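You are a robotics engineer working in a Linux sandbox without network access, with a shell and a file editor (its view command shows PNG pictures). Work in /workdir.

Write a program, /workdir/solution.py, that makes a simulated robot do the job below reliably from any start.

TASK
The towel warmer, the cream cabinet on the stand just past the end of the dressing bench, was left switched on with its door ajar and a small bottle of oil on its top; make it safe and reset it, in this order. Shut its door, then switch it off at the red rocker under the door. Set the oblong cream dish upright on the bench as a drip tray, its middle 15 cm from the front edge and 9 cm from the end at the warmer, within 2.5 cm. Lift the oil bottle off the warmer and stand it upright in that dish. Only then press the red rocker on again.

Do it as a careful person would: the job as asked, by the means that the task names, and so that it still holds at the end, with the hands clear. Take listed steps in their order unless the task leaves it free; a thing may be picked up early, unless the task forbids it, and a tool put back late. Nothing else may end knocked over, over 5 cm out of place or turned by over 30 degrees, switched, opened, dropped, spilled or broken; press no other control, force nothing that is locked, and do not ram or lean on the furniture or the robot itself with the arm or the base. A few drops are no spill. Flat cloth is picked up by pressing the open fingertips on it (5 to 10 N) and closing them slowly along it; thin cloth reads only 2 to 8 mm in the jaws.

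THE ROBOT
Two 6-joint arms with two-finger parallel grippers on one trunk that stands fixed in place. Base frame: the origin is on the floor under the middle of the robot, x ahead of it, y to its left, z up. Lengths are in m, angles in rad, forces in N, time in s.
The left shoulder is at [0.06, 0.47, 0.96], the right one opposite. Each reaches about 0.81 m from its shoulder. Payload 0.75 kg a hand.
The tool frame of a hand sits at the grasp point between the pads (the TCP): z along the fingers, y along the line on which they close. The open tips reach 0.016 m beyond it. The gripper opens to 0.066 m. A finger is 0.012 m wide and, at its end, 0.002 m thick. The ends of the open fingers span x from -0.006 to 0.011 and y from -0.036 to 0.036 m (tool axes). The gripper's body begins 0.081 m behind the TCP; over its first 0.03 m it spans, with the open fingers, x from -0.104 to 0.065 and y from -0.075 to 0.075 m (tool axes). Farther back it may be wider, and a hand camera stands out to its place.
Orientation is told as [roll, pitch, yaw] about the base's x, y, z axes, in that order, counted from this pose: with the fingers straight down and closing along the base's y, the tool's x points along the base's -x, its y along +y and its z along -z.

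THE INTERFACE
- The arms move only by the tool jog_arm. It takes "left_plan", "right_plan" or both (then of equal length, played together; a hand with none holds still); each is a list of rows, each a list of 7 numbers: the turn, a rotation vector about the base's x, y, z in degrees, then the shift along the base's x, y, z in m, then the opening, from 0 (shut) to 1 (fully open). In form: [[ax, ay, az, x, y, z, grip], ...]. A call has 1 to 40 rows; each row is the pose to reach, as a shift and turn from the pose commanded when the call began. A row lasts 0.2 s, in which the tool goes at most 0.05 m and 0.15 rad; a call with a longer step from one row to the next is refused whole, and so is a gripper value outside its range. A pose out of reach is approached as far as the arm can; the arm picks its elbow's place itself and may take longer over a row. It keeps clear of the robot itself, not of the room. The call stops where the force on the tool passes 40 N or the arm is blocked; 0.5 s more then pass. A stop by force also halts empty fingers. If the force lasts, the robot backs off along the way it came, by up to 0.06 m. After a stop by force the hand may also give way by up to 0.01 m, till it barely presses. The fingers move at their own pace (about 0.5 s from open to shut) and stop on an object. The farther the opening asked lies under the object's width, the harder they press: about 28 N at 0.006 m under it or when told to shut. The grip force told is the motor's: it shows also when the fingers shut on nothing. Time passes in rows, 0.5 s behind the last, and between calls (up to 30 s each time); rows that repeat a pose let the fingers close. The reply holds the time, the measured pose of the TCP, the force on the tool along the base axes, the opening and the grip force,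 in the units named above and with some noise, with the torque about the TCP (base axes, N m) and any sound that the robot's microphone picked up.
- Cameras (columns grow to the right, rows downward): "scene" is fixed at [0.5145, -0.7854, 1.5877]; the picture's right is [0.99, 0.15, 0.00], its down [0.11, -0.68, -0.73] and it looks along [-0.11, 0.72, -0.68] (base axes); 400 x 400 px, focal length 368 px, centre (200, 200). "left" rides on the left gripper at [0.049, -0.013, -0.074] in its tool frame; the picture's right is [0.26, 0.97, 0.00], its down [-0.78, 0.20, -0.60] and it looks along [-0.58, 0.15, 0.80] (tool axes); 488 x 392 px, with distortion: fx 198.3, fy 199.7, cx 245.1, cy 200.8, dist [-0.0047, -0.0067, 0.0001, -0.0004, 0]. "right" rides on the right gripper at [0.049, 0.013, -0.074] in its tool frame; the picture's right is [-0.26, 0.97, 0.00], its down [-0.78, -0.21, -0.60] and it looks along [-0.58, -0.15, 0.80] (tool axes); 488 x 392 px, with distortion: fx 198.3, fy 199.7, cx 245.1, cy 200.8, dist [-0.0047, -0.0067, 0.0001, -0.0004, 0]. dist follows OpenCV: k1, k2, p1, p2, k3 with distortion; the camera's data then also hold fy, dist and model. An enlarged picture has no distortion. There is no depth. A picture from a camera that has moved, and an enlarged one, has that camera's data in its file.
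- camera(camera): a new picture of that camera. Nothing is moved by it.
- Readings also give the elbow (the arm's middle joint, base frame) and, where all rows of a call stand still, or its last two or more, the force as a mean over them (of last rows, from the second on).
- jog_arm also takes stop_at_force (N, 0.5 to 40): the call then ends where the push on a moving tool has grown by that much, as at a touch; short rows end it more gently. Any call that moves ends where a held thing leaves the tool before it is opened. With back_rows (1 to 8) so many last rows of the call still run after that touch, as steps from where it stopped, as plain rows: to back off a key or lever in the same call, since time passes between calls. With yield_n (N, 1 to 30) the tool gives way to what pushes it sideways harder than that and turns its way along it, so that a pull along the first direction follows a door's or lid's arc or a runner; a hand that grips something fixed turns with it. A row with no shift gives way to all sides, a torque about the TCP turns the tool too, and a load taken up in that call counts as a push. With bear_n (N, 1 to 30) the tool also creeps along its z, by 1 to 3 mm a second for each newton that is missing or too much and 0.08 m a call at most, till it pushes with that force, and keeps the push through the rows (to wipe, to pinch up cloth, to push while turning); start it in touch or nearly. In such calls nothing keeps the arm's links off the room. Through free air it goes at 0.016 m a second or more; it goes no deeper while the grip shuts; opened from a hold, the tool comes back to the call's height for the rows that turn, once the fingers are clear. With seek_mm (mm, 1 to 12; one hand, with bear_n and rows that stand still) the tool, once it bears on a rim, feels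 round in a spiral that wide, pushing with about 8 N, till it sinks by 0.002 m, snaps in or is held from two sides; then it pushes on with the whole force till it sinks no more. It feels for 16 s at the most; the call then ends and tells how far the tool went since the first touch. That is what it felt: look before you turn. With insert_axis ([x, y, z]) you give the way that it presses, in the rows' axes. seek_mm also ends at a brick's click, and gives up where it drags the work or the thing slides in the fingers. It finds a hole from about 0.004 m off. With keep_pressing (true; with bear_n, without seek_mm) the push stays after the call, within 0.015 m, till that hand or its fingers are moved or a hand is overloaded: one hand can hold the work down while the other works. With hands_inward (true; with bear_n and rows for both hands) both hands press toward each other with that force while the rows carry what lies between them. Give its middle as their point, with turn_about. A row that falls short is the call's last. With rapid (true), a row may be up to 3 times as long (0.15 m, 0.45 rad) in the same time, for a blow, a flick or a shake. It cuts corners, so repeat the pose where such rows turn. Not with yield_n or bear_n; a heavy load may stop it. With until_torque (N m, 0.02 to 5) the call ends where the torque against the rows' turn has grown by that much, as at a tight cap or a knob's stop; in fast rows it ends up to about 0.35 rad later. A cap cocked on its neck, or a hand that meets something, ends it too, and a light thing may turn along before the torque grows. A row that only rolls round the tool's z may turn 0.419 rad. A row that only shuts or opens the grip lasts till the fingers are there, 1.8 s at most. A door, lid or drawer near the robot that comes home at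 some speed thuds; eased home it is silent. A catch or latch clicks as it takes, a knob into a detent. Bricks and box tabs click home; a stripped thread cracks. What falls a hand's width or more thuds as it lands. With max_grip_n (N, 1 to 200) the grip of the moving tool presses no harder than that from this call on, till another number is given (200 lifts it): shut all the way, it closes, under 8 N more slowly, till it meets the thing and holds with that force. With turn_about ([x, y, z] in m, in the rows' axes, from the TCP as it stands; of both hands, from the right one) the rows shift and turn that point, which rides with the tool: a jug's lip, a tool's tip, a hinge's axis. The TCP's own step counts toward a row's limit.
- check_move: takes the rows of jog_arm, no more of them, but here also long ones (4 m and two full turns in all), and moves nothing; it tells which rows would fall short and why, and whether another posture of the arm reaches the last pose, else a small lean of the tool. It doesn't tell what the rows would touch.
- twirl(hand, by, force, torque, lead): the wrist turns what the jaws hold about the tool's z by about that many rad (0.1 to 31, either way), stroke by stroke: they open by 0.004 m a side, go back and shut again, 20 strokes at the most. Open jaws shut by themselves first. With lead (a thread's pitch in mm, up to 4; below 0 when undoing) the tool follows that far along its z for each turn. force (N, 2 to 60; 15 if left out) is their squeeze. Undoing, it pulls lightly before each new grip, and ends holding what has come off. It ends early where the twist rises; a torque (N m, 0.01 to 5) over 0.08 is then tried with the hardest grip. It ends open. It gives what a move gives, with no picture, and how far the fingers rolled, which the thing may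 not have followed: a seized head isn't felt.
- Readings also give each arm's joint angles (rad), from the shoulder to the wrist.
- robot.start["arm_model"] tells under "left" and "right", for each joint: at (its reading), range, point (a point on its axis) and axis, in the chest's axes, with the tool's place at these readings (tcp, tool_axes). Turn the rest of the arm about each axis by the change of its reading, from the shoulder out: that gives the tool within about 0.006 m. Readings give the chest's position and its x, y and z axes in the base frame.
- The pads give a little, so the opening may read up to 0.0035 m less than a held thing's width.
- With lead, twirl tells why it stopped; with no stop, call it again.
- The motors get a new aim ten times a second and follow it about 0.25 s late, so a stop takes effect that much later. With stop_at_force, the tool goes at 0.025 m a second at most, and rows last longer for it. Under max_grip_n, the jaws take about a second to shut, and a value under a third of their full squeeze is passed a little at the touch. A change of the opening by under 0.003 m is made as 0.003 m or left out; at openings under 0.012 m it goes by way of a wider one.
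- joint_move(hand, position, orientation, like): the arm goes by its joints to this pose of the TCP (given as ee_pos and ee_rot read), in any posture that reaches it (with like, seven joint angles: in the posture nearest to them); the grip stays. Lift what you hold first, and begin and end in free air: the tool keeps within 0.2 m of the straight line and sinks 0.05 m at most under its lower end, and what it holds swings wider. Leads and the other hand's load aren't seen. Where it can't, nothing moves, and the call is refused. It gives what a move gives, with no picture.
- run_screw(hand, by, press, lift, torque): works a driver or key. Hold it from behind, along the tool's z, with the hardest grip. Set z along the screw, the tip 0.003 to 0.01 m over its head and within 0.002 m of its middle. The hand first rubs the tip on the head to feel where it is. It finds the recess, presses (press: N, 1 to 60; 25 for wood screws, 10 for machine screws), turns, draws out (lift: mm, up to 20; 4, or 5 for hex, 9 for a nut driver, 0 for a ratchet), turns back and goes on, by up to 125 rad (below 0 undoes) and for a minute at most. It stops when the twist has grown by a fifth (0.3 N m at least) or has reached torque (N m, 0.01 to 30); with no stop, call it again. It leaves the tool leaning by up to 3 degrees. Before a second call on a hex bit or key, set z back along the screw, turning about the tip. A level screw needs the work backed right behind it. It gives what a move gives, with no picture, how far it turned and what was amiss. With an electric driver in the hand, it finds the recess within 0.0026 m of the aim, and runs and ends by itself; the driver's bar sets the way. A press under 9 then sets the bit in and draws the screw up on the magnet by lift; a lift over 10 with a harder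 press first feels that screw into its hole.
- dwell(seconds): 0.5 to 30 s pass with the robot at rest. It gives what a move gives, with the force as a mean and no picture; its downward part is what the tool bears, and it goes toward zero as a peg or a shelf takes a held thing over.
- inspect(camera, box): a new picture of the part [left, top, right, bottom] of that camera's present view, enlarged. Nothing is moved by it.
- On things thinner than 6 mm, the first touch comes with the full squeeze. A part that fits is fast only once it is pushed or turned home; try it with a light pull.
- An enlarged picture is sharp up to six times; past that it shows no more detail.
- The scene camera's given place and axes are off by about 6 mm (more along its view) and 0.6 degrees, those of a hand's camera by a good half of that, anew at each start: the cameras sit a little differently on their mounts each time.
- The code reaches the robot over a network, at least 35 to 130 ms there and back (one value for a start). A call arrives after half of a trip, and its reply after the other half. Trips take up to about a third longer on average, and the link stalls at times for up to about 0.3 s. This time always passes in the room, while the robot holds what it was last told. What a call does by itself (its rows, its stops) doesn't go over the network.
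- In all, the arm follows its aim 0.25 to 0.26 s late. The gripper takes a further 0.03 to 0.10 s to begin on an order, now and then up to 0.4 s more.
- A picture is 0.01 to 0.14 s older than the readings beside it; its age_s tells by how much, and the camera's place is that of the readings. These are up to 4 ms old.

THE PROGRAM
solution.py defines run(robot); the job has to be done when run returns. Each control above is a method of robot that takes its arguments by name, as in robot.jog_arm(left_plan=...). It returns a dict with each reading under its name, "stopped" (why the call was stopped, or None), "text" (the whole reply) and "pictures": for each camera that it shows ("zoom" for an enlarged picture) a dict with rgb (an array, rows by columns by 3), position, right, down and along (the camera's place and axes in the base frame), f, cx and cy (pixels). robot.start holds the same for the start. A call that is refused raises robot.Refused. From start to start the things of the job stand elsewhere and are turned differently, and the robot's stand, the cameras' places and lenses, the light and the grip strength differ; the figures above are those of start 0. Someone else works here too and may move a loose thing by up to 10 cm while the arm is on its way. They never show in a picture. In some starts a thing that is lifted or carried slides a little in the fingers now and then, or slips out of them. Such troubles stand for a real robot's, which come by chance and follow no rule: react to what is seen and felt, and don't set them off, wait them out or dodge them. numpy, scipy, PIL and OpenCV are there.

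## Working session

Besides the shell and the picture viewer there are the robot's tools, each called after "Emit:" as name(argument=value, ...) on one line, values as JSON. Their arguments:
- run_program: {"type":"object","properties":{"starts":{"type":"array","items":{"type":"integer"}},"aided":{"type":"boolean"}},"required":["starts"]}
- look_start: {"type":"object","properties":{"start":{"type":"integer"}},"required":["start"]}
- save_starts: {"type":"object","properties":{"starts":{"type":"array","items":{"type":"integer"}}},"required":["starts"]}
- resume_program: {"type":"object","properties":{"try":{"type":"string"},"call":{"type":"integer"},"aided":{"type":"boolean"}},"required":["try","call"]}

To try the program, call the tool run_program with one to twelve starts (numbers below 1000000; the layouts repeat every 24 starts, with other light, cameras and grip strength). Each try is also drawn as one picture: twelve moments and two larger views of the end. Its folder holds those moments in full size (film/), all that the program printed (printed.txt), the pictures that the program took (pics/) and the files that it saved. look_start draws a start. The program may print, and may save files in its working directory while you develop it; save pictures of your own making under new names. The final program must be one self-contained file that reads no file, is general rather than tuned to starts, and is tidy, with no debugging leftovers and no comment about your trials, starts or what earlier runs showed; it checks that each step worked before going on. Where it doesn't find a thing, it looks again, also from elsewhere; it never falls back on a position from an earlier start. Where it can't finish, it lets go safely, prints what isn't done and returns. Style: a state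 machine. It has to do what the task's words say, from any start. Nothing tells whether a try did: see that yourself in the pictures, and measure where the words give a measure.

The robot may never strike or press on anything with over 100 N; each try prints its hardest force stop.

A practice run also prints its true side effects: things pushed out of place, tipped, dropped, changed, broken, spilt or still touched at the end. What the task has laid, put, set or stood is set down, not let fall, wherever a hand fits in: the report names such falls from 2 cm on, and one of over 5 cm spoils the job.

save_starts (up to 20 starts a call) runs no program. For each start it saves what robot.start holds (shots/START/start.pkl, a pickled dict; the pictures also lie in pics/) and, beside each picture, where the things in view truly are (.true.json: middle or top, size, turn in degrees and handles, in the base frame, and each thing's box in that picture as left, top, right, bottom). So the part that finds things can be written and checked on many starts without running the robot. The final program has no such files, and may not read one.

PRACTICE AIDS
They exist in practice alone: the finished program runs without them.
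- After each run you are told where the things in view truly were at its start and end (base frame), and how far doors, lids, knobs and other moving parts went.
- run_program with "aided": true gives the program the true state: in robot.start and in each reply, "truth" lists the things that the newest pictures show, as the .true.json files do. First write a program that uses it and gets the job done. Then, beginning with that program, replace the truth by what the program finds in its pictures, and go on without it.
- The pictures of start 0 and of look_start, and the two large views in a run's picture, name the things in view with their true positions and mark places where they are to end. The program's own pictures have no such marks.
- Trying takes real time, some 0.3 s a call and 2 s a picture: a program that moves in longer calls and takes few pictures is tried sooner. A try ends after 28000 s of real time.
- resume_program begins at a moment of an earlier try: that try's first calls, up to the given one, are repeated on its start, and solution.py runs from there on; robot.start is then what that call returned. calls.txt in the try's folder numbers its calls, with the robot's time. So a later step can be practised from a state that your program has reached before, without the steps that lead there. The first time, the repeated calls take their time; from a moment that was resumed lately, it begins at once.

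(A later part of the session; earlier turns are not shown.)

```bash
cd /workdir; ls; wc -l src/*.py; cat src/a_head.py src/d_errand.py
```

```text
an1.py
an2.py
an3.py
an4.pkl
an4.py
an5.py
an6.py
an7.py
an8.py
ba.pkl
ba.py
ba2.py
ba3.py
ba4.py
dev.py
ev.py
ev2.py
ev3.py
ev4.py
holds.pkl
hset
judge.py
mk.sh
mkd.sh
mkset.py
mont.py
pics
rep.sh
rock.pkl
runs
set
shots
solution.py
src
src_v1
src_v2
src_v3
src_v4
src_v5
start0
t_61.py
t_78.py
t_b.py
t_burn.py
t_cal.py
t_df.py
t_door.py
t_door2.py
t_door3.py
t_door4.py
t_door5.py
t_ex.py
t_ex2.py
t_ex3.py
t_f.py
t_find.py
t_gain.py
t_gain2.py
t_lamp.py
t_lamp2.py
t_prof.py
t_q1.py
t_q2.py
t_q3.py
t_q4.py
t_q5.py
t_q6.py
t_q7.py
t_q8.py
t_q9.py
t_r1.py
t_r2.py
t_r3.py
t_r4.py
t_r5.py
t_r6.py
t_r7.py
t_room.py
t_rooms.py
t_rooms2.py
t_s1.py
t_s2.py
t_s3.py
t_s4.py
t_s5.py
t_s6.py
t_shots.py
t_sl.py
t_st.py
t_str.py
t_tilt.py
t_v.py
t_v2.py
util.py
v
views.pkl
   52 src/a_head.py
  220 src/b_vision.py
  191 src/c_loose.py
   91 src/c_things.py
  321 src/d_arm.py
  212 src/d_errand.py
  327 src/e_job.py
  211 src/old_vision.py
   57 src/x_arm.py
   38 src/x_exp.py
   40 src/x_run.py
    4 src/z_blind.py
   72 src/z_log.py
 1836 total
"""Make a towel warmer safe and reset it.

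A state machine shuts the door, switches the warmer off, sets the dish at its place on the
bench, stands the oil bottle in the dish and switches the warmer on again. The fixed camera
finds the furniture and checks every step; the hand cameras guide the last centimetres.
"""
import collections
import copy
import itertools

import cv2
import numpy as np
from scipy.spatial.transform import Rotation

EX, EY, UP = np.eye(3)


class Trouble(Exception):
    """A step cannot be done."""


def unit(v):
    v = np.asarray(v, float)
    return v / np.linalg.norm(v, axis=-1, keepdims=True)


def cross(a, b):
    return a[..., [1, 2, 0]] * b[..., [2, 0, 1]] - a[..., [2, 0, 1]] * b[..., [1, 2, 0]]


def turn(rotvec):
    return Rotation.from_rotvec(rotvec).as_matrix()


def rotvec(matrix):
    return Rotation.from_matrix(matrix).as_rotvec()


def spin(angle):
    c, s = np.cos(angle), np.sin(angle)
    return np.array([[c, -s, 0.0], [s, c, 0.0], [0.0, 0.0, 1.0]])


def place(pose, local):
    """Base-frame points of points given in the level frame pose = (x, y, yaw)."""
    return np.asarray(local, float) @ spin(pose[2]).T + [pose[0], pose[1], 0.0]


def unplace(pose, points):
    return (np.asarray(points, float) - [pose[0], pose[1], 0.0]) @ spin(pose[2])


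# ------------------------------------------------------------------ moving things

class Errand:
    """One arm taking a loose thing to another place.

    A subclass tells how its thing is found (find, fit), looked at (viewpoint) and held (grasp,
    carrying). Places are those of the middle of the thing's foot.
    """

    GAPS = (0.05, 0.024, 0.0)
    LIFT = 0.02
    name = opening = widths = sure = None

    def __init__(self, arm):
        self.arm, self.hold, self.trail = arm, None, []

    def sight(self, guess, span=0.13):
        """Looks for the thing near guess, from several sides if need be; None if it is not there."""
        for farther, aside in ((0.0, 0.0), (0.05, 0.0), (0.05, 0.06), (0.05, -0.06)):
            self.arm.glide(*self.viewpoint(guess, farther, aside), pace=0.02)
            seen = self.find(self.arm.look(learn=True), guess, span)
            if seen:
                return seen
        return None

    def go_and_see(self, guess, span=0.13):
        self.arm.grip(1.0)
        self.arm.reach_out(*self.viewpoint(guess, 0.0, 0.0))
        return self.sight(guess, span)

    def follow(self, view, seen):
        """The standing thing in a new picture, if it is still about where it was seen."""
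        again = self.fit(view, seen.pos, seen.axes, 0.01)
        if again.support < self.sure:
            again = self.find(view, seen.pos, 0.025)
        return again if again and np.linalg.norm(again.pos - seen.pos) < 0.02 else None

    def approach(self, seen):
        """Brings the open fingers round the thing, looking anew at each stage; None if it has gone."""
        for gap in self.GAPS:
            for _ in range(4):
                pos, axes = self.grasp(seen)
                if self.arm.stretch(pos, axes) > 0.99:
                    raise Trouble(f"the {self.name} is out of reach")
                self.arm.glide(pos - gap * axes[:, 2], axes, 0.006 + 0.2 * gap)
                seen = self.follow(self.arm.look(), seen)
                if seen is None:
                    return None
                pos, axes = self.grasp(seen)
                miss = np.linalg.norm(pos - gap * axes[:, 2] - self.arm.pose[0])
                if miss < 0.004 + 0.1 * gap:
                    break
            else:
                return None
        return seen

    def pick(self, seen):
        """Takes the thing and lifts it a little."""
        for _ in range(4):
            self.arm.grip(self.opening)
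            there = self.approach(seen)
            if there:
                break
            self.arm.back_off(0.04)
            self.arm.grip(1.0)
            seen = self.sight(seen.pos)
            if seen is None:
                raise Trouble(f"the {self.name} is not where it was")
        else:
            raise Trouble(f"the hand did not get round the {self.name}")
        pos, axes = self.arm.pose
        self.arm.grip(0.0, 7)
        if not self.gripped():
            self.let_go()
            raise Trouble(f"the fingers missed the {self.name}")
        self.hold, self.trail = (axes.T @ (there.pos - pos), axes.T @ there.axes), []
        self.carry(there.pos + self.LIFT * UP, 0.005)

    def gripped(self):
        return self.widths[0] < self.arm.width < self.widths[1]

    def check_grip(self):
        if not self.gripped():
            self.hold = None
            raise Trouble(f"the {self.name} has left the fingers")

    def held(self):
        pos, axes = self.arm.pose
        return pos + axes @ self.hold[0], axes @ self.hold[1]

    def measure_hold(self):
        """Finds how the thing sits in the fingers now; it may have swung in them or slid down."""
        view, (tcp, tool), (pos, axes) = self.close_look(), self.arm.pose, self.held()
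        swings = turn(np.outer([0.0, 0.09, -0.09, 0.18, -0.18, 0.3, -0.3], tool[:, 1]))
        fits = [self.fit(view, tcp + swing @ (pos - tcp) - slide * UP, swing @ axes, 0.1)
                for slide, swing in itertools.product((0.0, 0.01, 0.02), swings)]
        best = max(fits, key=lambda seen: seen.fit.hits.sum())
        if best.support > 0.45:
            self.hold = tool.T @ (best.pos - tcp), tool.T @ best.axes

    def close_look(self):
        return self.arm.look()

    def carry(self, foot, pace=0.015):
        """Brings the thing to a place, and raises it again if it has slid down on the way."""
        self.trail.append(foot)
        for _ in range(2):
            self.arm.settle(*self.carrying(foot), pace)
            self.check_grip()
            self.measure_hold()
            if self.held()[0][2] > foot[2] - 0.007:
                break

    def touch_down(self, foot):
        """Lowers the thing by feel from just above its place."""
        self.arm.glide(*self.carrying(foot + 0.016 * UP), 0.005)
        self.measure_hold()
        self.arm.glide(*self.carrying(foot + 0.01 * UP), 0.003)
        if not self.arm.feel(*self.carrying(foot - 0.025 * UP), 0.002, give=0.0045, within=0.029):
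            raise Trouble(f"nothing bears the {self.name}")

    def let_go(self):
        self.arm.grip(self.opening, 8)
        self.hold = None
        self.arm.back_off(0.07)

    def lower(self, foot):
        self.touch_down(foot)
        self.let_go()

    def put_back(self):
        """Returns a held thing along the way it came."""
        self.check_grip()
        for foot in self.trail[-2::-1]:
            self.arm.glide(*self.carrying(foot))
        self.lower(self.trail[0] - self.LIFT * UP)


class DishErrand(Errand):
    """The dish is pinched by its long wall on the right, the hand banked to that wall's flare."""

    name, opening, widths, sure = "dish", 0.45, (0.0015, 0.01), 0.42
    find = staticmethod(find_dish)

    def __init__(self, arm, goal, yaw):
        super().__init__(arm)
        self.goal, self.yaw = goal, yaw

    @staticmethod
    def fit(view, pos, axes, lean):
        return fit_dish(view, pos, axes, [0.008, 0.008, 0.004, lean, lean, 0.1])

    def viewpoint(self, foot, farther, aside):
        return self.arm.bringing(in_sight(0.22 + farther) + aside * EY, foot, np.radians(58))

    @staticmethod
    def pinch(foot, yaw, tilt):
        wall = foot + spin(yaw) @ [0.0, 0.0035 - DISH_HALF[1], DISH_HEIGHT - 0.008]
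        axes = attitude(yaw, tilt, np.radians(17))
        return wall - axes @ [0.003, 0.0, 0.009], axes

    def grasp(self, seen):
        yaw = self.yaw + (seen.yaw - self.yaw + np.pi / 2) % np.pi - np.pi / 2
        ends = ((seen.pos + self.LIFT * UP, yaw), (self.goal + self.LIFT * UP, self.yaw))
        tilt = self.arm.steepest(lambda tilt: [self.pinch(*end, tilt) for end in ends], 68, 34)
        if tilt is None:
            raise Trouble("the dish is out of reach")
        return self.pinch(seen.pos, yaw, tilt)

    def carrying(self, foot):
        half_turns = round((np.arctan2(*self.held()[1][1::-1, 0]) - self.yaw) / np.pi)
        axes = spin(self.yaw + np.pi * half_turns) @ self.hold[1].T
        return foot - axes @ self.hold[0], axes


class BottleErrand(Errand):
    """The bottle is held low on its cap, which leaves it room to slide; the fingers tilt that far below level."""

    name, opening, widths, sure = "bottle", 1.0, (0.012, 0.03), 0.72
    PADS = np.array([0.002, 0.0, 0.002])
    find = staticmethod(find_bottle)

    def __init__(self, arm, tilt):
        super().__init__(arm)
        self.tilt = tilt

    @staticmethod
    def fit(view, pos, axes, lean):
        return fit_bottle(view, pos, axes, [0.005, 0.005, 0.005, lean, lean])

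    def close_look(self):
        foot, axes = self.held()
        return self.arm.zoom(foot + 0.045 * axes[:, 2], 0.055)

    def look_past(self):
        """A picture with the held bottle left out."""
        view, (foot, axes) = self.arm.look(), self.held()
        view.hide(bottle_wire(view, foot, axes[:, 2]).points)
        return view

    def viewpoint(self, foot, farther, aside):
        return self.arm.bringing(in_sight(0.19 + farther) + aside * EY, foot + 0.045 * UP, self.tilt)

    def grasp(self, seen):
        return self.arm.bringing(self.PADS, cap_of(seen) - 0.009 * seen.axes[:, 2], self.tilt)

    def carrying(self, foot):
        x, y, z = self.hold[1][:, 2]
        tilt = np.clip(np.arcsin(-z), max(self.tilt - 0.25, 0.05), self.tilt + 0.25)
        return self.arm.bringing(self.hold[0], foot, tilt, np.arctan2(y, -x))
```

```bash
cd /workdir; cat src/e_job.py
```

```text
# ------------------------------------------------------------------ the job

# Places in the bench's frame and in the warmer's. Only the left arm reaches the warmer's top and
# only the right one the dish, so the bottle changes hands standing on the warmer's stand.
DISH_PLACE = (0.15, -0.09, BENCH_TOP)
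ROCKER, LAMP = (0.012, -0.358, 0.834), (0.006, 0.0355, 0.0)
HANDOVER = (-0.055, -0.52, STAND_TOP)
WAY_DOWN = ((-0.085, -0.49, WARMER_TOP + 0.02), (-0.08, -0.53, 0.98), (-0.08, -0.53, 0.85))
OVER_RIM = BENCH_TOP + DISH_HEIGHT + 0.016
FINGERTIP = np.array([-0.0016, 0.0, 0.0158])
PRESS_TILT = np.radians(27)
STEPS = ("shut the door", "switch off", "set the dish", "stand the bottle", "switch on")


def apart(a, b):
    return np.linalg.norm((a - b)[:2])


class Job:
    """The states of the job. Each returns the name of the next one or raises Trouble."""

    def __init__(self, robot):
        self.robot = robot
        self.left, self.right = Arm(robot, "left", 0.0), Arm(robot, "right", -1.1)
        self.room = self.dish = self.bottle = self.errand = None
        self.differ = np.zeros(3)  # where the right hand sees things, less where the fixed camera does
        self.done = set()

    def scene(self):
        """The fixed camera's whole view at twice its size, with the arms out of the way."""
        self.left.park()
        self.right.park()
        plain = self.robot.camera(camera="scene")["pictures"]["scene"]
        height, width = (size // 2 for size in plain["rgb"].shape[:2])
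        tiles = []
        for top, left in itertools.product((0, height), (0, width)):
            zoom = self.robot.inspect(camera="scene", box=[left, top, left + width, top + height])["pictures"]["zoom"]
            small = cv2.resize(zoom["rgb"], (width, height), interpolation=cv2.INTER_AREA)
            gain = np.median((plain["rgb"][top:top + height, left:left + width] + 1.0) / (small + 1.0), axis=(0, 1))
            tiles.append({**zoom, "rgb": zoom["rgb"] * gain})
        rgb = np.vstack([np.hstack([tile["rgb"] for tile in row]) for row in (tiles[:2], tiles[2:])])
        view = View({**tiles[0], "rgb": np.clip(rgb, 0, 255).astype(np.uint8)})
        return view.nudged(self.room.nudge) if self.room else view

    def survey(self):
        room = Room(self.scene())
        if not room.found:
            self.left.rest, self.right.rest = self.left.rest - 0.15, self.right.rest + 0.7
            raise Trouble("the warmer and the bench are not made out")
        self.room = room
        for arm in (self.left, self.right):
            arm.room = spin(room.corner[2])
            arm.calibrate()
        return "shut the door"

    # ---- the door and the rocker

    def shut_door(self):
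        arm, room = self.left, self.room

        def on_door(angle, out):
            return arm.bringing(0.016 * UP, place(room.warmer - [0, 0, angle], (-out, -0.17, 1.07)), np.radians(35))

        arm.grip(0.0)
        arm.reach_out(*on_door(room.door, 0.05))
        arm.look(learn=True)
        arm.glide(*on_door(room.door, 0.02), pace=0.008, learn=False)
        felt_home = arm.feel(*on_door(0.0, -0.04), pace=0.005, give=0.014)
        arm.back_off(0.04)
        room.door = door_angle(self.scene(), room.warmer)
        if not felt_home or room.door > 0.045:
            raise Trouble("the door is not shut")
        self.done.add("shut the door")
        return "switch off"

    def at_rocker(self, face, offset):
        """The pose with the fingertips that far from the rocker's face, in the warmer's axes.

        Their edge is square to the front, which keeps the knuckles off the overhanging door, and the
        hand is banked away from the door's handle.
        """
        yaw = self.room.warmer[2]
        axes = attitude(yaw, PRESS_TILT, np.radians(-25))
        return face + spin(yaw) @ offset - axes @ FINGERTIP, axes

    def sight_rocker(self):
        arm, warmer = self.left, self.room.warmer
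        guess = place(warmer, ROCKER)
        arm.reach_out(*arm.bringing(FINGERTIP, guess + spin(warmer[2]) @ (-0.08, 0.0, 0.04), PRESS_TILT))
        arm.look(learn=True)
        for offset in ((-0.075, 0.012, 0.05), (-0.1, 0.04, 0.06), (-0.1, -0.015, 0.07)):
            arm.glide(*self.at_rocker(guess, offset))
            face = find_rocker(arm.look(learn=True), guess, spin(warmer[2])[:, 0])
            if face is not None:
                face = fit_rocker(arm.zoom(face, 0.035), face, warmer[2])
            if face is not None:
                return self.close_on_rocker(face)
        raise Trouble("the rocker is not found")

    def close_on_rocker(self, face):
        """Brings the hand just before the rocker; returns where its face shows from there."""
        self.left.glide(*self.at_rocker(face, (-0.055, 0.012, 0.043)))
        self.left.settle(*self.at_rocker(face, (-0.04, 0.008, 0.036)), pace=0.008)
        face = fit_rocker(self.left.zoom(face, 0.03), face, self.room.warmer[2])
        if face is None:
            raise Trouble("the rocker does not show from close by")
        return face

    def switch(self, on):
        """Presses the rocker, its left half for on and its right half for off, till the lamp agrees."""
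        arm = self.left
        arm.grip(0.0)
        face = self.sight_rocker()
        for aside in np.array([0.0058, 0.0078, 0.0038, 0.0098]) * (1 if on else -1):
            for gap in (0.022, 0.009):
                arm.glide(*self.at_rocker(face, (-gap, aside, 0.003)), pace=0.006)
            arm.feel(*self.at_rocker(face, (0.016, aside, 0.003)), pace=0.0015, give=0.006)
            print("tip", arm.pose[0] + arm.pose[1] @ FINGERTIP - face)
            arm.glide(*self.at_rocker(face, (-0.03, aside, 0.003)), pace=0.008, learn=False)
            face = self.close_on_rocker(face)
            lamp = face + spin(self.room.warmer[2]) @ LAMP
            lit = lamp_lit(arm.zoom(lamp, 0.018), lamp)
            print("rocker", face, lit)
            if lit is on:
                return
        raise Trouble("the lamp does not show the warmer " + ("on" if on else "off"))

    def switch_off(self):
        self.switch(False)
        self.done.add("switch off")
        return "take stock"

    def switch_on(self):
        self.switch(True)
        self.done.add("switch on")
        return "look over"

    # ---- the dish and the bottle

    def dish_errand(self):
        return DishErrand(self.right, place(self.room.corner, DISH_PLACE), self.room.corner[2])

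    def bottle_errand(self, arm, *feet):
        """An errand in which that arm reaches the bottle at all these places, or None.

        The right hand comes steeply over the bench, the left one flatly onto the warmer's top.
        """
        def poses(tilt):
            return [arm.bringing(np.zeros(3), np.array([*foot[:2], max(foot[2] + 0.02, OVER_RIM) + CAP_MIDDLE]), tilt)
                    for foot in feet]

        tilt = arm.steepest(poses, *((54, 40) if arm is self.right else (13, 8)))
        return None if tilt is None else BottleErrand(arm, tilt)

    def locate_dish(self, view):
        corner = self.room.corner
        dish = find_dish(view, place(corner, (0.17, -0.25, 0.0)), (0.17, 0.25))
        for spot in (DISH_PLACE, (0.15, -0.25, BENCH_TOP), (0.15, -0.42, BENCH_TOP)):
            dish = dish or self.dish_errand().go_and_see(place(corner, spot))
        if dish is None:
            raise Trouble("the dish is not found")
        return dish

    def locate_bottle(self, view):
        """One picture does not tell the bottle's height, so each surface is searched within its own bounds."""
        warmer, corner = self.room.warmer, self.room.corner
        in_dish = np.array([*self.dish.pos[:2], BENCH_TOP + RIB_TOP])
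        bottle = None
        for foot, span in ((place(warmer, (0.155, -0.205, WARMER_TOP)), (0.16, 0.21)),
                           (place(warmer, (0.02, -0.49, STAND_TOP)), (0.125, 0.075)), (in_dish, 0.04),
                           (place(corner, (0.14, -0.14, BENCH_TOP)), 0.14)):
            bottle = bottle or find_bottle(view, foot, span)
        for arm, foot, span in ((self.right, in_dish, 0.04), (self.right, place(warmer, HANDOVER), 0.05),
                                (self.left, place(warmer, (0.06, -0.3, WARMER_TOP)), 0.13)):
            errand = self.bottle_errand(arm, foot)
            if errand and not bottle:
                bottle = errand.go_and_see(foot + self.differ * (arm is self.right), span)
                arm.park()
        if bottle is None:
            raise Trouble("the bottle is not found standing")
        return bottle

    def take_stock(self):
        """Looks where the dish and the bottle stand, and chooses the next step from that."""
        self.done -= {"set the dish", "stand the bottle"}
        view, goal = self.scene(), place(self.room.corner, DISH_PLACE)
        self.dish = self.locate_dish(view)
        if apart(self.dish.pos, goal) < 0.02:
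            self.done.add("set the dish")
        self.bottle = self.locate_bottle(view)
        inside = (np.abs((self.bottle.pos - self.dish.pos) @ self.dish.axes) < [0.04, 0.025, 0.03]).all()
        print("stock", self.dish.pos, self.dish.pos - goal, self.dish.support, self.bottle.pos, self.bottle.support, self.bottle.tilt)
        if apart(self.dish.pos, goal) > (0.02 if inside else 0.014):
            return "empty the dish" if inside else "set the dish"
        if inside and self.bottle.tilt < 0.095:
            self.done.add("stand the bottle")
            return "switch on"
        near = self.bottle.pos[2] < 1.0 and self.bottle_errand(self.right, self.bottle.pos)
        return "stand the bottle" if near else "fetch the bottle"

    def look_over(self):
        """Ends the job, unless something was moved meanwhile; then the warmer goes off again first."""
        view, before = self.scene(), (self.dish, self.bottle)
        now = (self.locate_dish(view), self.locate_bottle(view))
        if all(apart(new.pos, old.pos) < 0.015 for new, old in zip(now, before)):
            return "withdraw"
        self.done -= {"set the dish", "stand the bottle", "switch on"}
        return "switch off"

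    def start(self, errand, guess):
        """Begins an errand; returns its thing as the hand camera sees it."""
        if errand is None:
            raise Trouble("the place is out of reach")
        self.errand = errand
        seen = errand.go_and_see(guess)
        if seen is None:
            raise Trouble(f"the hand camera does not find the {errand.name}")
        return seen

    def set_dish(self):
        errand = self.dish_errand()
        dish = self.start(errand, self.dish.pos + self.differ)
        if apart(dish.pos, self.dish.pos) < 0.035:
            self.differ = (dish.pos - self.dish.pos) * [1, 1, 0]
        goal = np.array([*(errand.goal + self.differ)[:2], dish.pos[2]])
        errand.pick(dish)
        errand.carry(goal + errand.LIFT * UP, 0.01)
        errand.lower(goal)
        return "take stock"

    def fetch_bottle(self):
        errand, warmer = self.bottle_errand(self.left, self.bottle.pos), self.room.warmer
        bottle = self.start(errand, self.bottle.pos)
        errand.pick(bottle)
        for spot in WAY_DOWN:
            if spot[2] < errand.trail[0][2] + 0.05:
                errand.carry(place(warmer, spot))
        errand.carry(place(warmer, HANDOVER) + 0.025 * UP, 0.01)
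        errand.lower(place(warmer, HANDOVER))
        return "take stock"

    def lift_over_dish(self, target):
        """Takes the bottle with the right hand and lifts it higher than the dish's rim."""
        errand = self.bottle_errand(self.right, self.bottle.pos, target)
        bottle = self.start(errand, self.bottle.pos + self.differ)
        errand.pick(bottle)
        errand.carry(np.array([*errand.trail[0][:2], OVER_RIM]))
        return errand

    def stand_bottle(self):
        """The bottle stands upright only midway between two of the dish's ribs, so that is checked at touch."""
        errand, guess = self.lift_over_dish(self.dish.pos), self.dish.pos + self.differ
        beside = guess + spin(self.right.bearing(guess)) @ [-0.04, 0.07, 0.0]
        errand.carry(np.array([*beside[:2], OVER_RIM]))
        dish = find_dish(errand.look_past(), guess, 0.03)
        if dish is None or apart(dish.pos, guess) > 0.022:
            raise Trouble("the dish is not at its place")
        errand.carry(np.array([*dish.pos[:2], OVER_RIM]), 0.01)
        # Pressing down pushes the soft arm a little outward.
        dish, aside = self.dish_under(errand, dish), -0.002 * spin(self.right.bearing(dish.pos))[:, 0]
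        for _ in range(6):
            errand.touch_down(dish.pos + RIB_TOP * UP + aside)
            errand.measure_hold()
            dish = self.dish_under(errand, dish)
            miss = errand.held()[0] - dish.pos - RIB_TOP * UP
            print("touch", errand.held()[0], dish.pos, dish.support, miss)
            if (np.abs(miss @ dish.axes) < [0.002, 0.008, 0.005]).all():
                break
            aside -= miss * [0.4, 0.4, 0.0]
        errand.let_go()
        return "take stock"

    @staticmethod
    def dish_under(errand, dish):
        """The dish as it shows now past the held bottle."""
        again = DishErrand.fit(errand.look_past(), dish.pos, dish.axes, 0.01)
        if again.support < 0.35 or apart(again.pos, dish.pos) > 0.008:
            raise Trouble("the dish has moved")
        return again

    def empty_dish(self):
        stand = place(self.room.warmer, HANDOVER) + self.differ
        errand = self.lift_over_dish(stand)
        errand.carry(np.array([*stand[:2], OVER_RIM]))
        errand.lower(stand)
        return "take stock"

    def free_hands(self):
        """Sets down whatever is still held."""
        if self.errand and self.errand.hold:
            self.errand.put_back()

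    def withdraw(self):
        self.left.park()
        self.right.park()


def run(robot):
    job = Job(robot)
    # Each state with its action, the state that follows trouble, and how often it may be entered.
    states = {
        "survey": (job.survey, "survey", 3),
        "shut the door": (job.shut_door, "shut the door", 3),
        "switch off": (job.switch_off, "switch off", 4),
        "take stock": (job.take_stock, "take stock", 20),
        "set the dish": (job.set_dish, "take stock", 6),
        "fetch the bottle": (job.fetch_bottle, "take stock", 4),
        "stand the bottle": (job.stand_bottle, "take stock", 5),
        "empty the dish": (job.empty_dish, "take stock", 3),
        "switch on": (job.switch_on, "switch on", 4),
        "look over": (job.look_over, "look over", 3),
        "withdraw": (job.withdraw, "withdraw", 3),
    }
    state, entered, troubles = "survey", collections.Counter(), 0
    while state and entered["withdraw"] < states["withdraw"][2]:
        if entered[state] >= states[state][2] or troubles >= 4:
            state = "withdraw"
        action, after_trouble, _ = states[state]
        entered[state] += 1
        try:
            job.free_hands()
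            state, troubles = action(), 0
        except (Trouble, robot.Refused) as trouble:
            print(f"{state}: {trouble}")
            state, troubles = after_trouble, troubles + 1
    missing = [step for step in STEPS if step not in job.done]
    print("not done: " + ", ".join(missing) if missing else "done")
```

```bash
cd /workdir; cat src/c_loose.py; cat t_v.py; cat dev.py
```

```text
# ------------------------------------------------------------------ the dish, the bottle and the rocker

DISH_HALF, DISH_HEIGHT, DISH_FLOOR, RIB_TOP = np.array([0.0625, 0.045, 0.0]), 0.024, 0.008, 0.0095
CAP_MIDDLE, ROCKER_HALF = 0.074, np.array([0.0066, 0.0104])


class Seen:
    """A thing found in a picture: the middle of its foot, its axes, and how well its edges showed."""

    def __init__(self, fit, pos, axes, *parts):
        self.fit, self.pos, self.axes, self.support = fit, pos, axes, fit.support(*parts)
        self.yaw = np.arctan2(axes[1, 0], axes[0, 0])
        self.tilt = np.arccos(np.clip(axes[2, 2], -1, 1))


def reaches_for(view, point, metres):
    return [np.clip(view.scale(np.asarray(point)) * reach, 2.5, 24) for reach in metres]


def dish_outline():
    """Points round the dish's rim, and their outward normals."""
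    angle = np.r_[np.zeros(3), np.linspace(0.2, 1.37, 4), np.full(5, np.pi / 2)]
    share = np.ones((12, 3))
    share[:3, 1], share[7:, 0] = [0.17, 0.5, 0.83], [0.9, 0.7, 0.5, 0.3, 0.1]
    normals = np.c_[np.cos(angle), np.sin(angle), 0 * angle]
    points = share * (DISH_HALF - [0.0256, 0.0256, 0]) + 0.0256 * normals + (DISH_HEIGHT - 0.0005) * UP
    mirrors = np.array([[[x, y, 1]] for x in (-1, 1) for y in (-1, 1)])
    return (points * mirrors).reshape(-1, 3), (normals * mirrors).reshape(-1, 3)


def dish_ribs():
    """Points round the four ribs on the dish's floor, and their outward normals."""
    outline = [(0.0026 * side, y, side, 0) for side in (-1, 1) for y in (-0.015, -0.005, 0.005, 0.015)]
    outline += [(0.0, 0.0211 * side, 0, side) for side in (-1, 1)]
    ribs = np.array([(0.0209 * (k - 1.5) + x, y, DISH_FLOOR, nx, ny, 0) for k in range(4) for x, y, nx, ny in outline])
    return ribs[:, :3], ribs[:, 3:]


DISH_RIM, DISH_RIBS = dish_outline(), dish_ribs()


def dish_wire(view, pos, axes, rough=False):
    wire = Wire(view)

    def add(part, points, normals, tone, usable=True):
        wire.add(part, points @ axes.T + pos, cross(UP, normals) @ axes.T, normals @ axes.T, tone, usable)

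    (rim, outward), (ribs, aside) = DISH_RIM, DISH_RIBS
    add("rim", rim, outward, CREAM if rough else unit(CREAM - DARK))
    if not rough:
        add("rim", rim - 0.0027 * outward, outward, DARK)
        eye = (view.pos - pos) @ axes
        at_rim = ribs + (eye - ribs) * (DISH_HEIGHT - DISH_FLOOR) / max(eye[2] - DISH_FLOOR, 1e-3)
        add("ribs", ribs, aside, -DARK, (np.abs(at_rim[:, :2]) < DISH_HALF[:2] - 0.005).all(1))
    return wire


def fit_dish(view, pos, axes, spread, metres=(0.008, 0.006, 0.004, 0.003, 0.002, 0.002)):
    fit = Fit(lambda v: dish_wire(view, v[:3], turn(v[3:]) @ axes), [*pos, 0, 0, 0], spread,
              reaches_for(view, pos, metres), 0.01)
    return Seen(fit, fit.values[:3], turn(fit.values[3:]) @ axes)


def find_dish(view, middle, span):
    """The dish standing on the bench within span of middle, or None; the camera's height may be a little off."""
    def rough(pose):
        return dish_wire(view, np.array([*pose[:2], level]), spin(pose[2]), True)

    for level in BENCH_TOP + np.array([0.0, -0.008, 0.008]):
        fits = [fit_dish(view, np.array([x, y, level]), spin(yaw), [0.01, 0.01, 0.004, 0.01, 0.01, 0.1])
                for pose in search(rough, middle[:2], span, 0.008, np.radians(np.arange(-90, 90, 15)), 0.03, 6)
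                for x, y, yaw in search(rough, pose[:2], 0, 0.002, pose[2] + np.radians([-8, -4, 0, 4, 8]), 0.03, 2)]
        fits = [seen for seen in fits if seen.support > 0.6 and seen.fit.support("ribs") > 0.4 and is_smooth(view, seen)]
        if fits:
            return max(fits, key=lambda seen: seen.support)
    return None


def is_smooth(view, dish):
    """Whether the dish's wall is plain, unlike wicker or towelling."""
    rim, outward = DISH_RIM
    wall = view.project((rim - 0.011 * outward) @ dish.axes.T + dish.pos)
    steps = [view.sample(wall + shift, view.tones) - view.sample(wall - shift, view.tones) for shift in np.eye(2)]
    return np.median(np.hypot(*steps)[:, 0]) < 0.04


def bottle_wire(view, foot, axis):
    """The bottle's outline, and the edges of its label, which does not go all the way round."""
    wire, sight = Wire(view), view.pos - foot
    height = sight @ axis
    far = max(np.linalg.norm(sight - height * axis), 1e-6)
    near = (sight - height * axis) / far
    side = cross(axis, near)
    # Stretches of the profile from one (level, radius, slope) to another.
    for low, high, count, tone in (((0.008, 0.0162, 0.0), (0.04, 0.0162, 0.0), 8, ANY),
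                                   ((0.0435, 0.016, -0.1), (0.045, 0.0156, -0.36), 3, GLASS),
                                   ((0.047, 0.0147, -0.53), (0.055, 0.0104, -0.53), 4, GLASS),
                                   ((0.069, 0.0114, 0.0), (0.08, 0.0114, 0.0), 5, DARK)):
        level, radius, slope = np.linspace(low, high, count).T[..., None]
        cos = (radius + (height - level) * slope) / far
        for hand in (-1, 1):
            out = np.clip(cos, -0.99, 0.99) * near + hand * np.sqrt(np.maximum(1 - cos ** 2, 0.02)) * side
            past_cap = radius * out + (far * near - radius * out) * (0.07 - level) / np.maximum(height - level, 0.03)
            clear = (np.linalg.norm(past_cap, axis=1) > 0.0135) | (tone is not GLASS)
            wire.add("outline", foot + level * axis + radius * out, unit(axis + slope * out), out, tone,
                     clear & (np.abs(cos[:, 0]) < 0.95))
    for part, level, radius, way, facing, span, tone in (
            ("outline", 0.083, 0.0105, 1, np.sign(0.083 - height), 0.8, DARK),
            ("foot", 0.001, 0.015, -1, 1, 0.9, GLASS),
            ("label", 0.006, 0.0162, -1, 1, 1.1, -0.3 * AMBER),
            ("label", 0.0413, 0.0162, 1, 1, 1.1, -0.3 * AMBER - 0.1 * DARK)):
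        angle = np.linspace(-span, span, int(12 * span))[:, None]
        out = facing * np.cos(angle) * near + np.sin(angle) * side
        wire.add(part, foot + level * axis + radius * out, cross(axis, out), way * axis, tone)
    return wire


def fit_bottle(view, foot, axes, spread, metres=(0.008, 0.005, 0.003, 0.002, 0.002)):
    """Fits the place of the bottle's cap and its lean about that."""
    def pose(values):
        leaning = axes @ turn([values[3], values[4], 0.0])
        return values[:3] - CAP_MIDDLE * leaning[:, 2], leaning

    def model(values):
        foot, leaning = pose(values)
        return bottle_wire(view, foot, leaning[:, 2])

    fit = Fit(model, [*(foot + CAP_MIDDLE * axes[:, 2]), 0, 0], spread, reaches_for(view, foot, metres), 0.02)
    return Seen(fit, *pose(fit.values), "outline")


def cap_of(bottle):
    return bottle.pos + CAP_MIDDLE * bottle.axes[:, 2]


def find_bottle(view, foot, span):
    """The bottle standing, if aslant, at the height of foot within span of it, or None."""
    def upright(pose):
        return bottle_wire(view, np.array([*pose[:2], foot[2]]), UP)

    found = []
    for pose in search(upright, foot[:2], span, 0.004, [0.0], 0.25, 8):
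        seen = fit_bottle(view, np.array([*pose[:2], foot[2]]), np.eye(3), [0.015, 0.015, 0.006, 0.05, 0.05])
        if has_dark_cap(view, seen) and all(np.linalg.norm(cap_of(other) - cap_of(seen)) > 0.004 for other in found):
            found += [fit_bottle(view, cap_of(seen) - CAP_MIDDLE * axes[:, 2], axes, [0.008, 0.008, 0.005, 0.05, 0.05])
                      for axes in turn(np.outer(0.09 * np.arange(-3, 4), EY))]
    found = [seen for seen in found
             if seen.support > 0.8 and has_dark_cap(view, seen) and (np.abs(seen.pos - foot)[:2] < span).all()]
    return max(found, key=lambda seen: seen.fit.hits.sum() - 20 * seen.tilt, default=None)


def has_dark_cap(view, bottle):
    """Whether the cap is dark and the near side of the shoulder under it amber."""
    axis, angle = bottle.axes[:, 2], np.linspace(-1.2, 1.2, 7)[:, None]
    side = unit(cross(axis, view.pos - bottle.pos))
    ring = np.cos(angle) * cross(side, axis) + np.sin(angle) * side
    cap, shoulder = (np.median(view.sample(view.project(bottle.pos + points), view.tones), 0)
                     for points in (np.outer(np.linspace(0.071, 0.079, 5), axis),
                                    np.vstack([0.0455 * axis + 0.0155 * ring, 0.049 * axis + 0.014 * ring])))
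    return cap[0] < np.percentile(view.tones[..., 0], 85) - 0.45 and (cap - shoulder) @ [0, 0.6, -0.8] > 0.13


def find_rocker(view, guess, inward):
    """Where the red rocker shows on the warmer's front near guess, or None."""
    scale, red = view.scale(guess), view.tones @ np.float32([0.0, -1.0, 0.3])
    _, _, stats, middles = cv2.connectedComponentsWithStats((red - np.median(red) > 0.5).astype(np.uint8))
    found = [(area, view.on_plane(middle, guess, inward)) for area, middle in zip(stats[1:, cv2.CC_STAT_AREA], middles[1:])
             if 0.4 < area / (4 * ROCKER_HALF.prod() * scale ** 2) < 2.5]
    found = [(area, point) for area, point in found if np.linalg.norm(point - guess) < 0.06]
    return max(found, key=lambda blob: blob[0])[1] if found else None


def fit_rocker(view, face, yaw):
    """The middle of the rocker's face in an enlarged picture, its distance told by its height; or None."""
    def model(middle):
        (side, up), z = ROCKER_HALF, middle[2]
        key = Box((0.0, -side, z - up), (0.0047, side, z + up), 0.0, (*middle[:2], yaw))
        return key.draw(Wire(view), "rocker", "-x-y +x-y -x+y +x+y -x+z +x+z -x-z +x-z", 12, tone=RED)

    fit = Fit(model, face, [0.02] * 3, (40, 28, 18, 10, 6, 4, 3), 0.05)
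    return fit.values if fit.support() > 0.45 else None


def lamp_lit(view, lamp):
    """Whether the lamp beside the rocker glows, by its red halo; None where it is out of sight."""
    around = view.project(lamp) + view.scale(lamp) * 0.0005 * (np.mgrid[:25, :25].reshape(2, -1).T - 12)
    if view.shows(around).mean() < 0.85:
        return None
    tints = view.sample(around, view.tones)[:, 1:]
    return bool(np.linalg.norm(tints - np.median(tints, 0), axis=1).max() > 0.11)

from dev import *
import pickle,json
g=load('a_head','b_vision','c_things','c_loose','d_arm');globals().update(g)
def handview(d,n):
    LOG=pickle.load(open(d+'/log.pkl','rb'))
    for c,side,pos,axes,w,pose,off in LOG:
        if c==n:
            k=[x[0] for x in LOG if x[1]==side].index(n)
            f=[x for x in sorted(glob.glob(d+f'/pics/*{side}.png')) if '/000_' not in x][k]
            v=View(loadpic(f));p,R=pose
            v=hide_fingers(v.posed((pos-p)@R,R.T@axes),w)
            return v.posed(pos,axes),pose
if __name__=='__main__':
    ims=[]
    for d,n,p in (('runs/021_start41',81,[0.5922,-0.2014,0.8475]),('runs/021_start41',83,[0.5922,-0.2014,0.8475]),('runs/021_start57',82,[0.5516,-0.3365,0.8536]),('runs/021_start57',84,[0.5516,-0.3365,0.8536])):
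        v,pose=handview(d,n)
        s=fit_dish(v,np.array(p),np.eye(3),[0.008,0.008,0.004,0.01,0.01,0.1])
        print(s.pos,s.support,s.fit.support('rim'),s.fit.support('ribs'),s.fit.hits.sum(),s.fit.seen.sum(),s.fit.wire.usable.sum(),np.degrees(np.arcsin(-pose[1][2,2])))
        ims.append(dw(s.fit))
    r=Room(View(mosaic2('runs/021_start57',3)));print(r.warmer,r.corner,[r.fit.support(k) for k in('front','end')])
    ims.append(dw(r.fit)[400:800,150:638])
    r=Room(View(mosaic2('runs/020_start33',3)));print(r.warmer,r.corner,[r.fit.support(k) for k in('front','end')])
    ims.append(dw(r.fit)[400:800,150:638])
    sheet(ims,2)
import glob
from util import *
def load(*names):
    g={}
    exec(compile('\n'.join(open(f'/workdir/src/{n}.py').read() for n in names),'src','exec'),g)
    return g
def draw(m,fit=None,img=None,scale=1):
    view,P,T,S,U=m
    im=(view.rgb if img is None else img).copy()
    if scale!=1 and img is None: im=cv2.resize(im,None,fx=scale,fy=scale,interpolation=cv2.INTER_CUBIC)
    px=(view.project(P)+0.5)*scale-0.5
    for k,(p,u) in enumerate(zip(px,U)):
        if u and np.abs(p).max()<5000:
            col=(0,255,0) if fit is None or fit.hits[k] else (255,0,0)
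            cv2.circle(im,(int(p[0]*16),int(p[1]*16)),20,col,-1,cv2.LINE_AA,4)
    return im
def sheet(ims,cols,out='v/a.png',scale=1):
    ims=[cv2.resize(i,None,fx=scale,fy=scale,interpolation=cv2.INTER_AREA) for i in ims]
    h=max(i.shape[0] for i in ims);w=max(i.shape[1] for i in ims)
    M=np.zeros((h*((len(ims)+cols-1)//cols),w*cols,3),np.uint8)
    for k,i in enumerate(ims): M[k//cols*h:k//cols*h+i.shape[0],k%cols*w:k%cols*w+i.shape[1]]=i
    Image.fromarray(M).save(out)
def mosaic2(d,first=1):
    c=mosaic(d,first);base=loadpic(d+'/pics/000_scene.png')['rgb'].astype(np.float32)
    im=c['rgb'].astype(np.float32)
    for r in (0,1):
        for k in (0,1):
            t=im[r*400:r*400+400,k*400:k*400+400];b=base[r*200:r*200+200,k*200:k*200+200]
            t*=np.median((b+1)/(cv2.resize(t,(200,200),interpolation=cv2.INTER_AREA)+1),axis=(0,1))
    c['rgb']=np.clip(im,0,255).astype(np.uint8);return c
def dw(fit,scale=1,img=None):
    w=fit.wire;return draw((w.view,w.points,0,0,fit.seen),fit,img,scale)
def crop(fit,size=300,pad=1.35):
    w=fit.wire;px=w.view.project(w.points[w.usable]);c=(px.min(0)+px.max(0))/2;h=max(np.ptp(px,axis=0).max()*pad/2,8);k=size/2/h
    im=cv2.warpAffine(w.view.rgb,np.array([[k,0,size/2-k*c[0]],[0,k,size/2-k*c[1]]]),(size,size),flags=cv2.INTER_CUBIC)
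    for p,u,hit in zip((w.view.project(w.points)-c)*k+size/2,fit.seen,fit.hits):
        if u: cv2.circle(im,(int(p[0]*16),int(p[1]*16)),20,(0,255,0) if hit else (255,0,0),-1,cv2.LINE_AA,4)
    return im
def bundle(g,model,D0,SD,views,starts,spread,faint=.012,its=5,reaches=(12,8,5,4,3)):
    names=list(D0);D=dict(D0);C=[np.array(s,float) for s in starts];spread=np.array(spread);m=len(spread);n=len(names);N=n+m*len(views)
    for it in range(its):
        fits=[g['Fit'](lambda c:model(v,c,D),C[k],spread,reaches if it<2 else (4,3),faint,starts[k]) for k,v in enumerate(views)];C=[f.values for f in fits]
        J=[];O=[];W=[]
        for k,v in enumerate(views):
            w=model(v,C[k],D);px,nr=w.view.normals(w.points,w.tangents);off,con=g['find_edges'](w.view,px,nr,w.tones,max(7-2*it,3));j=np.zeros((len(px),N))
            for i,nm in enumerate(names):
                D2=dict(D);D2[nm]+=1e-6;w2=model(v,C[k],D2);j[:,i]=((w2.view.project(w2.points)-px)*nr).sum(1)*1e6
            for i in range(m):
                c=C[k].copy();c[i]+=1e-6;w2=model(v,c,D);j[:,n+m*k+i]=((w2.view.project(w2.points)-px)*nr).sum(1)*1e6
            J.append(j);O.append(off);W.append(w.usable&w.view.shows(px)&(con>faint))
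        J=np.vstack(J);O=np.concatenate(O);W=np.concatenate(W);miss=O
        sig=np.r_[np.broadcast_to(SD,n),np.tile(spread,len(views))];cur=np.r_[[D[a]-D0[a] for a in names],np.concatenate(C)-np.concatenate(starts)]
        for wd in (5,3,2,1.5,1,1,1):
            ww=W/(1+(miss/wd)**2)**2*.25
            st=np.linalg.solve((J.T*ww)@J+np.diag(1/sig**2),(J.T*ww)@O-cur/sig**2);miss=O-J@st
        for i,nm in enumerate(names): D[nm]+=st[i]
        C=[C[k]+st[n+m*k:n+m*k+m] for k in range(len(views))]
    print({k:round(float(v),4) for k,v in D.items()},[round(float(f.support()),2) for f in fits],np.median(abs(miss[W])))
    return D,np.array(C),fits
def scene_of(d,k=0):
    """k-th scene picture of a run, as Job.scene builds it."""
    import itertools
    f=sorted(glob.glob(d+'/pics/*.png'));i=[j for j,x in enumerate(f) if x.endswith('scene.png') and '/000_' not in x][k]
    plain=loadpic(f[i]);h,w=(s//2 for s in plain['rgb'].shape[:2]);tiles=[]
    for j,(top,left) in enumerate(itertools.product((0,h),(0,w))):
        z=loadpic(f[i+1+j]);small=cv2.resize(z['rgb'],(w,h),interpolation=cv2.INTER_AREA)
        gain=np.median((plain['rgb'][top:top+h,left:left+w]+1.)/(small+1.),axis=(0,1));tiles.append({**z,'rgb':z['rgb']*gain})
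    rgb=np.vstack([np.hstack([t['rgb'] for t in row]) for row in (tiles[:2],tiles[2:])])
    return {**tiles[0],'rgb':np.clip(rgb,0,255).astype(np.uint8)}
```

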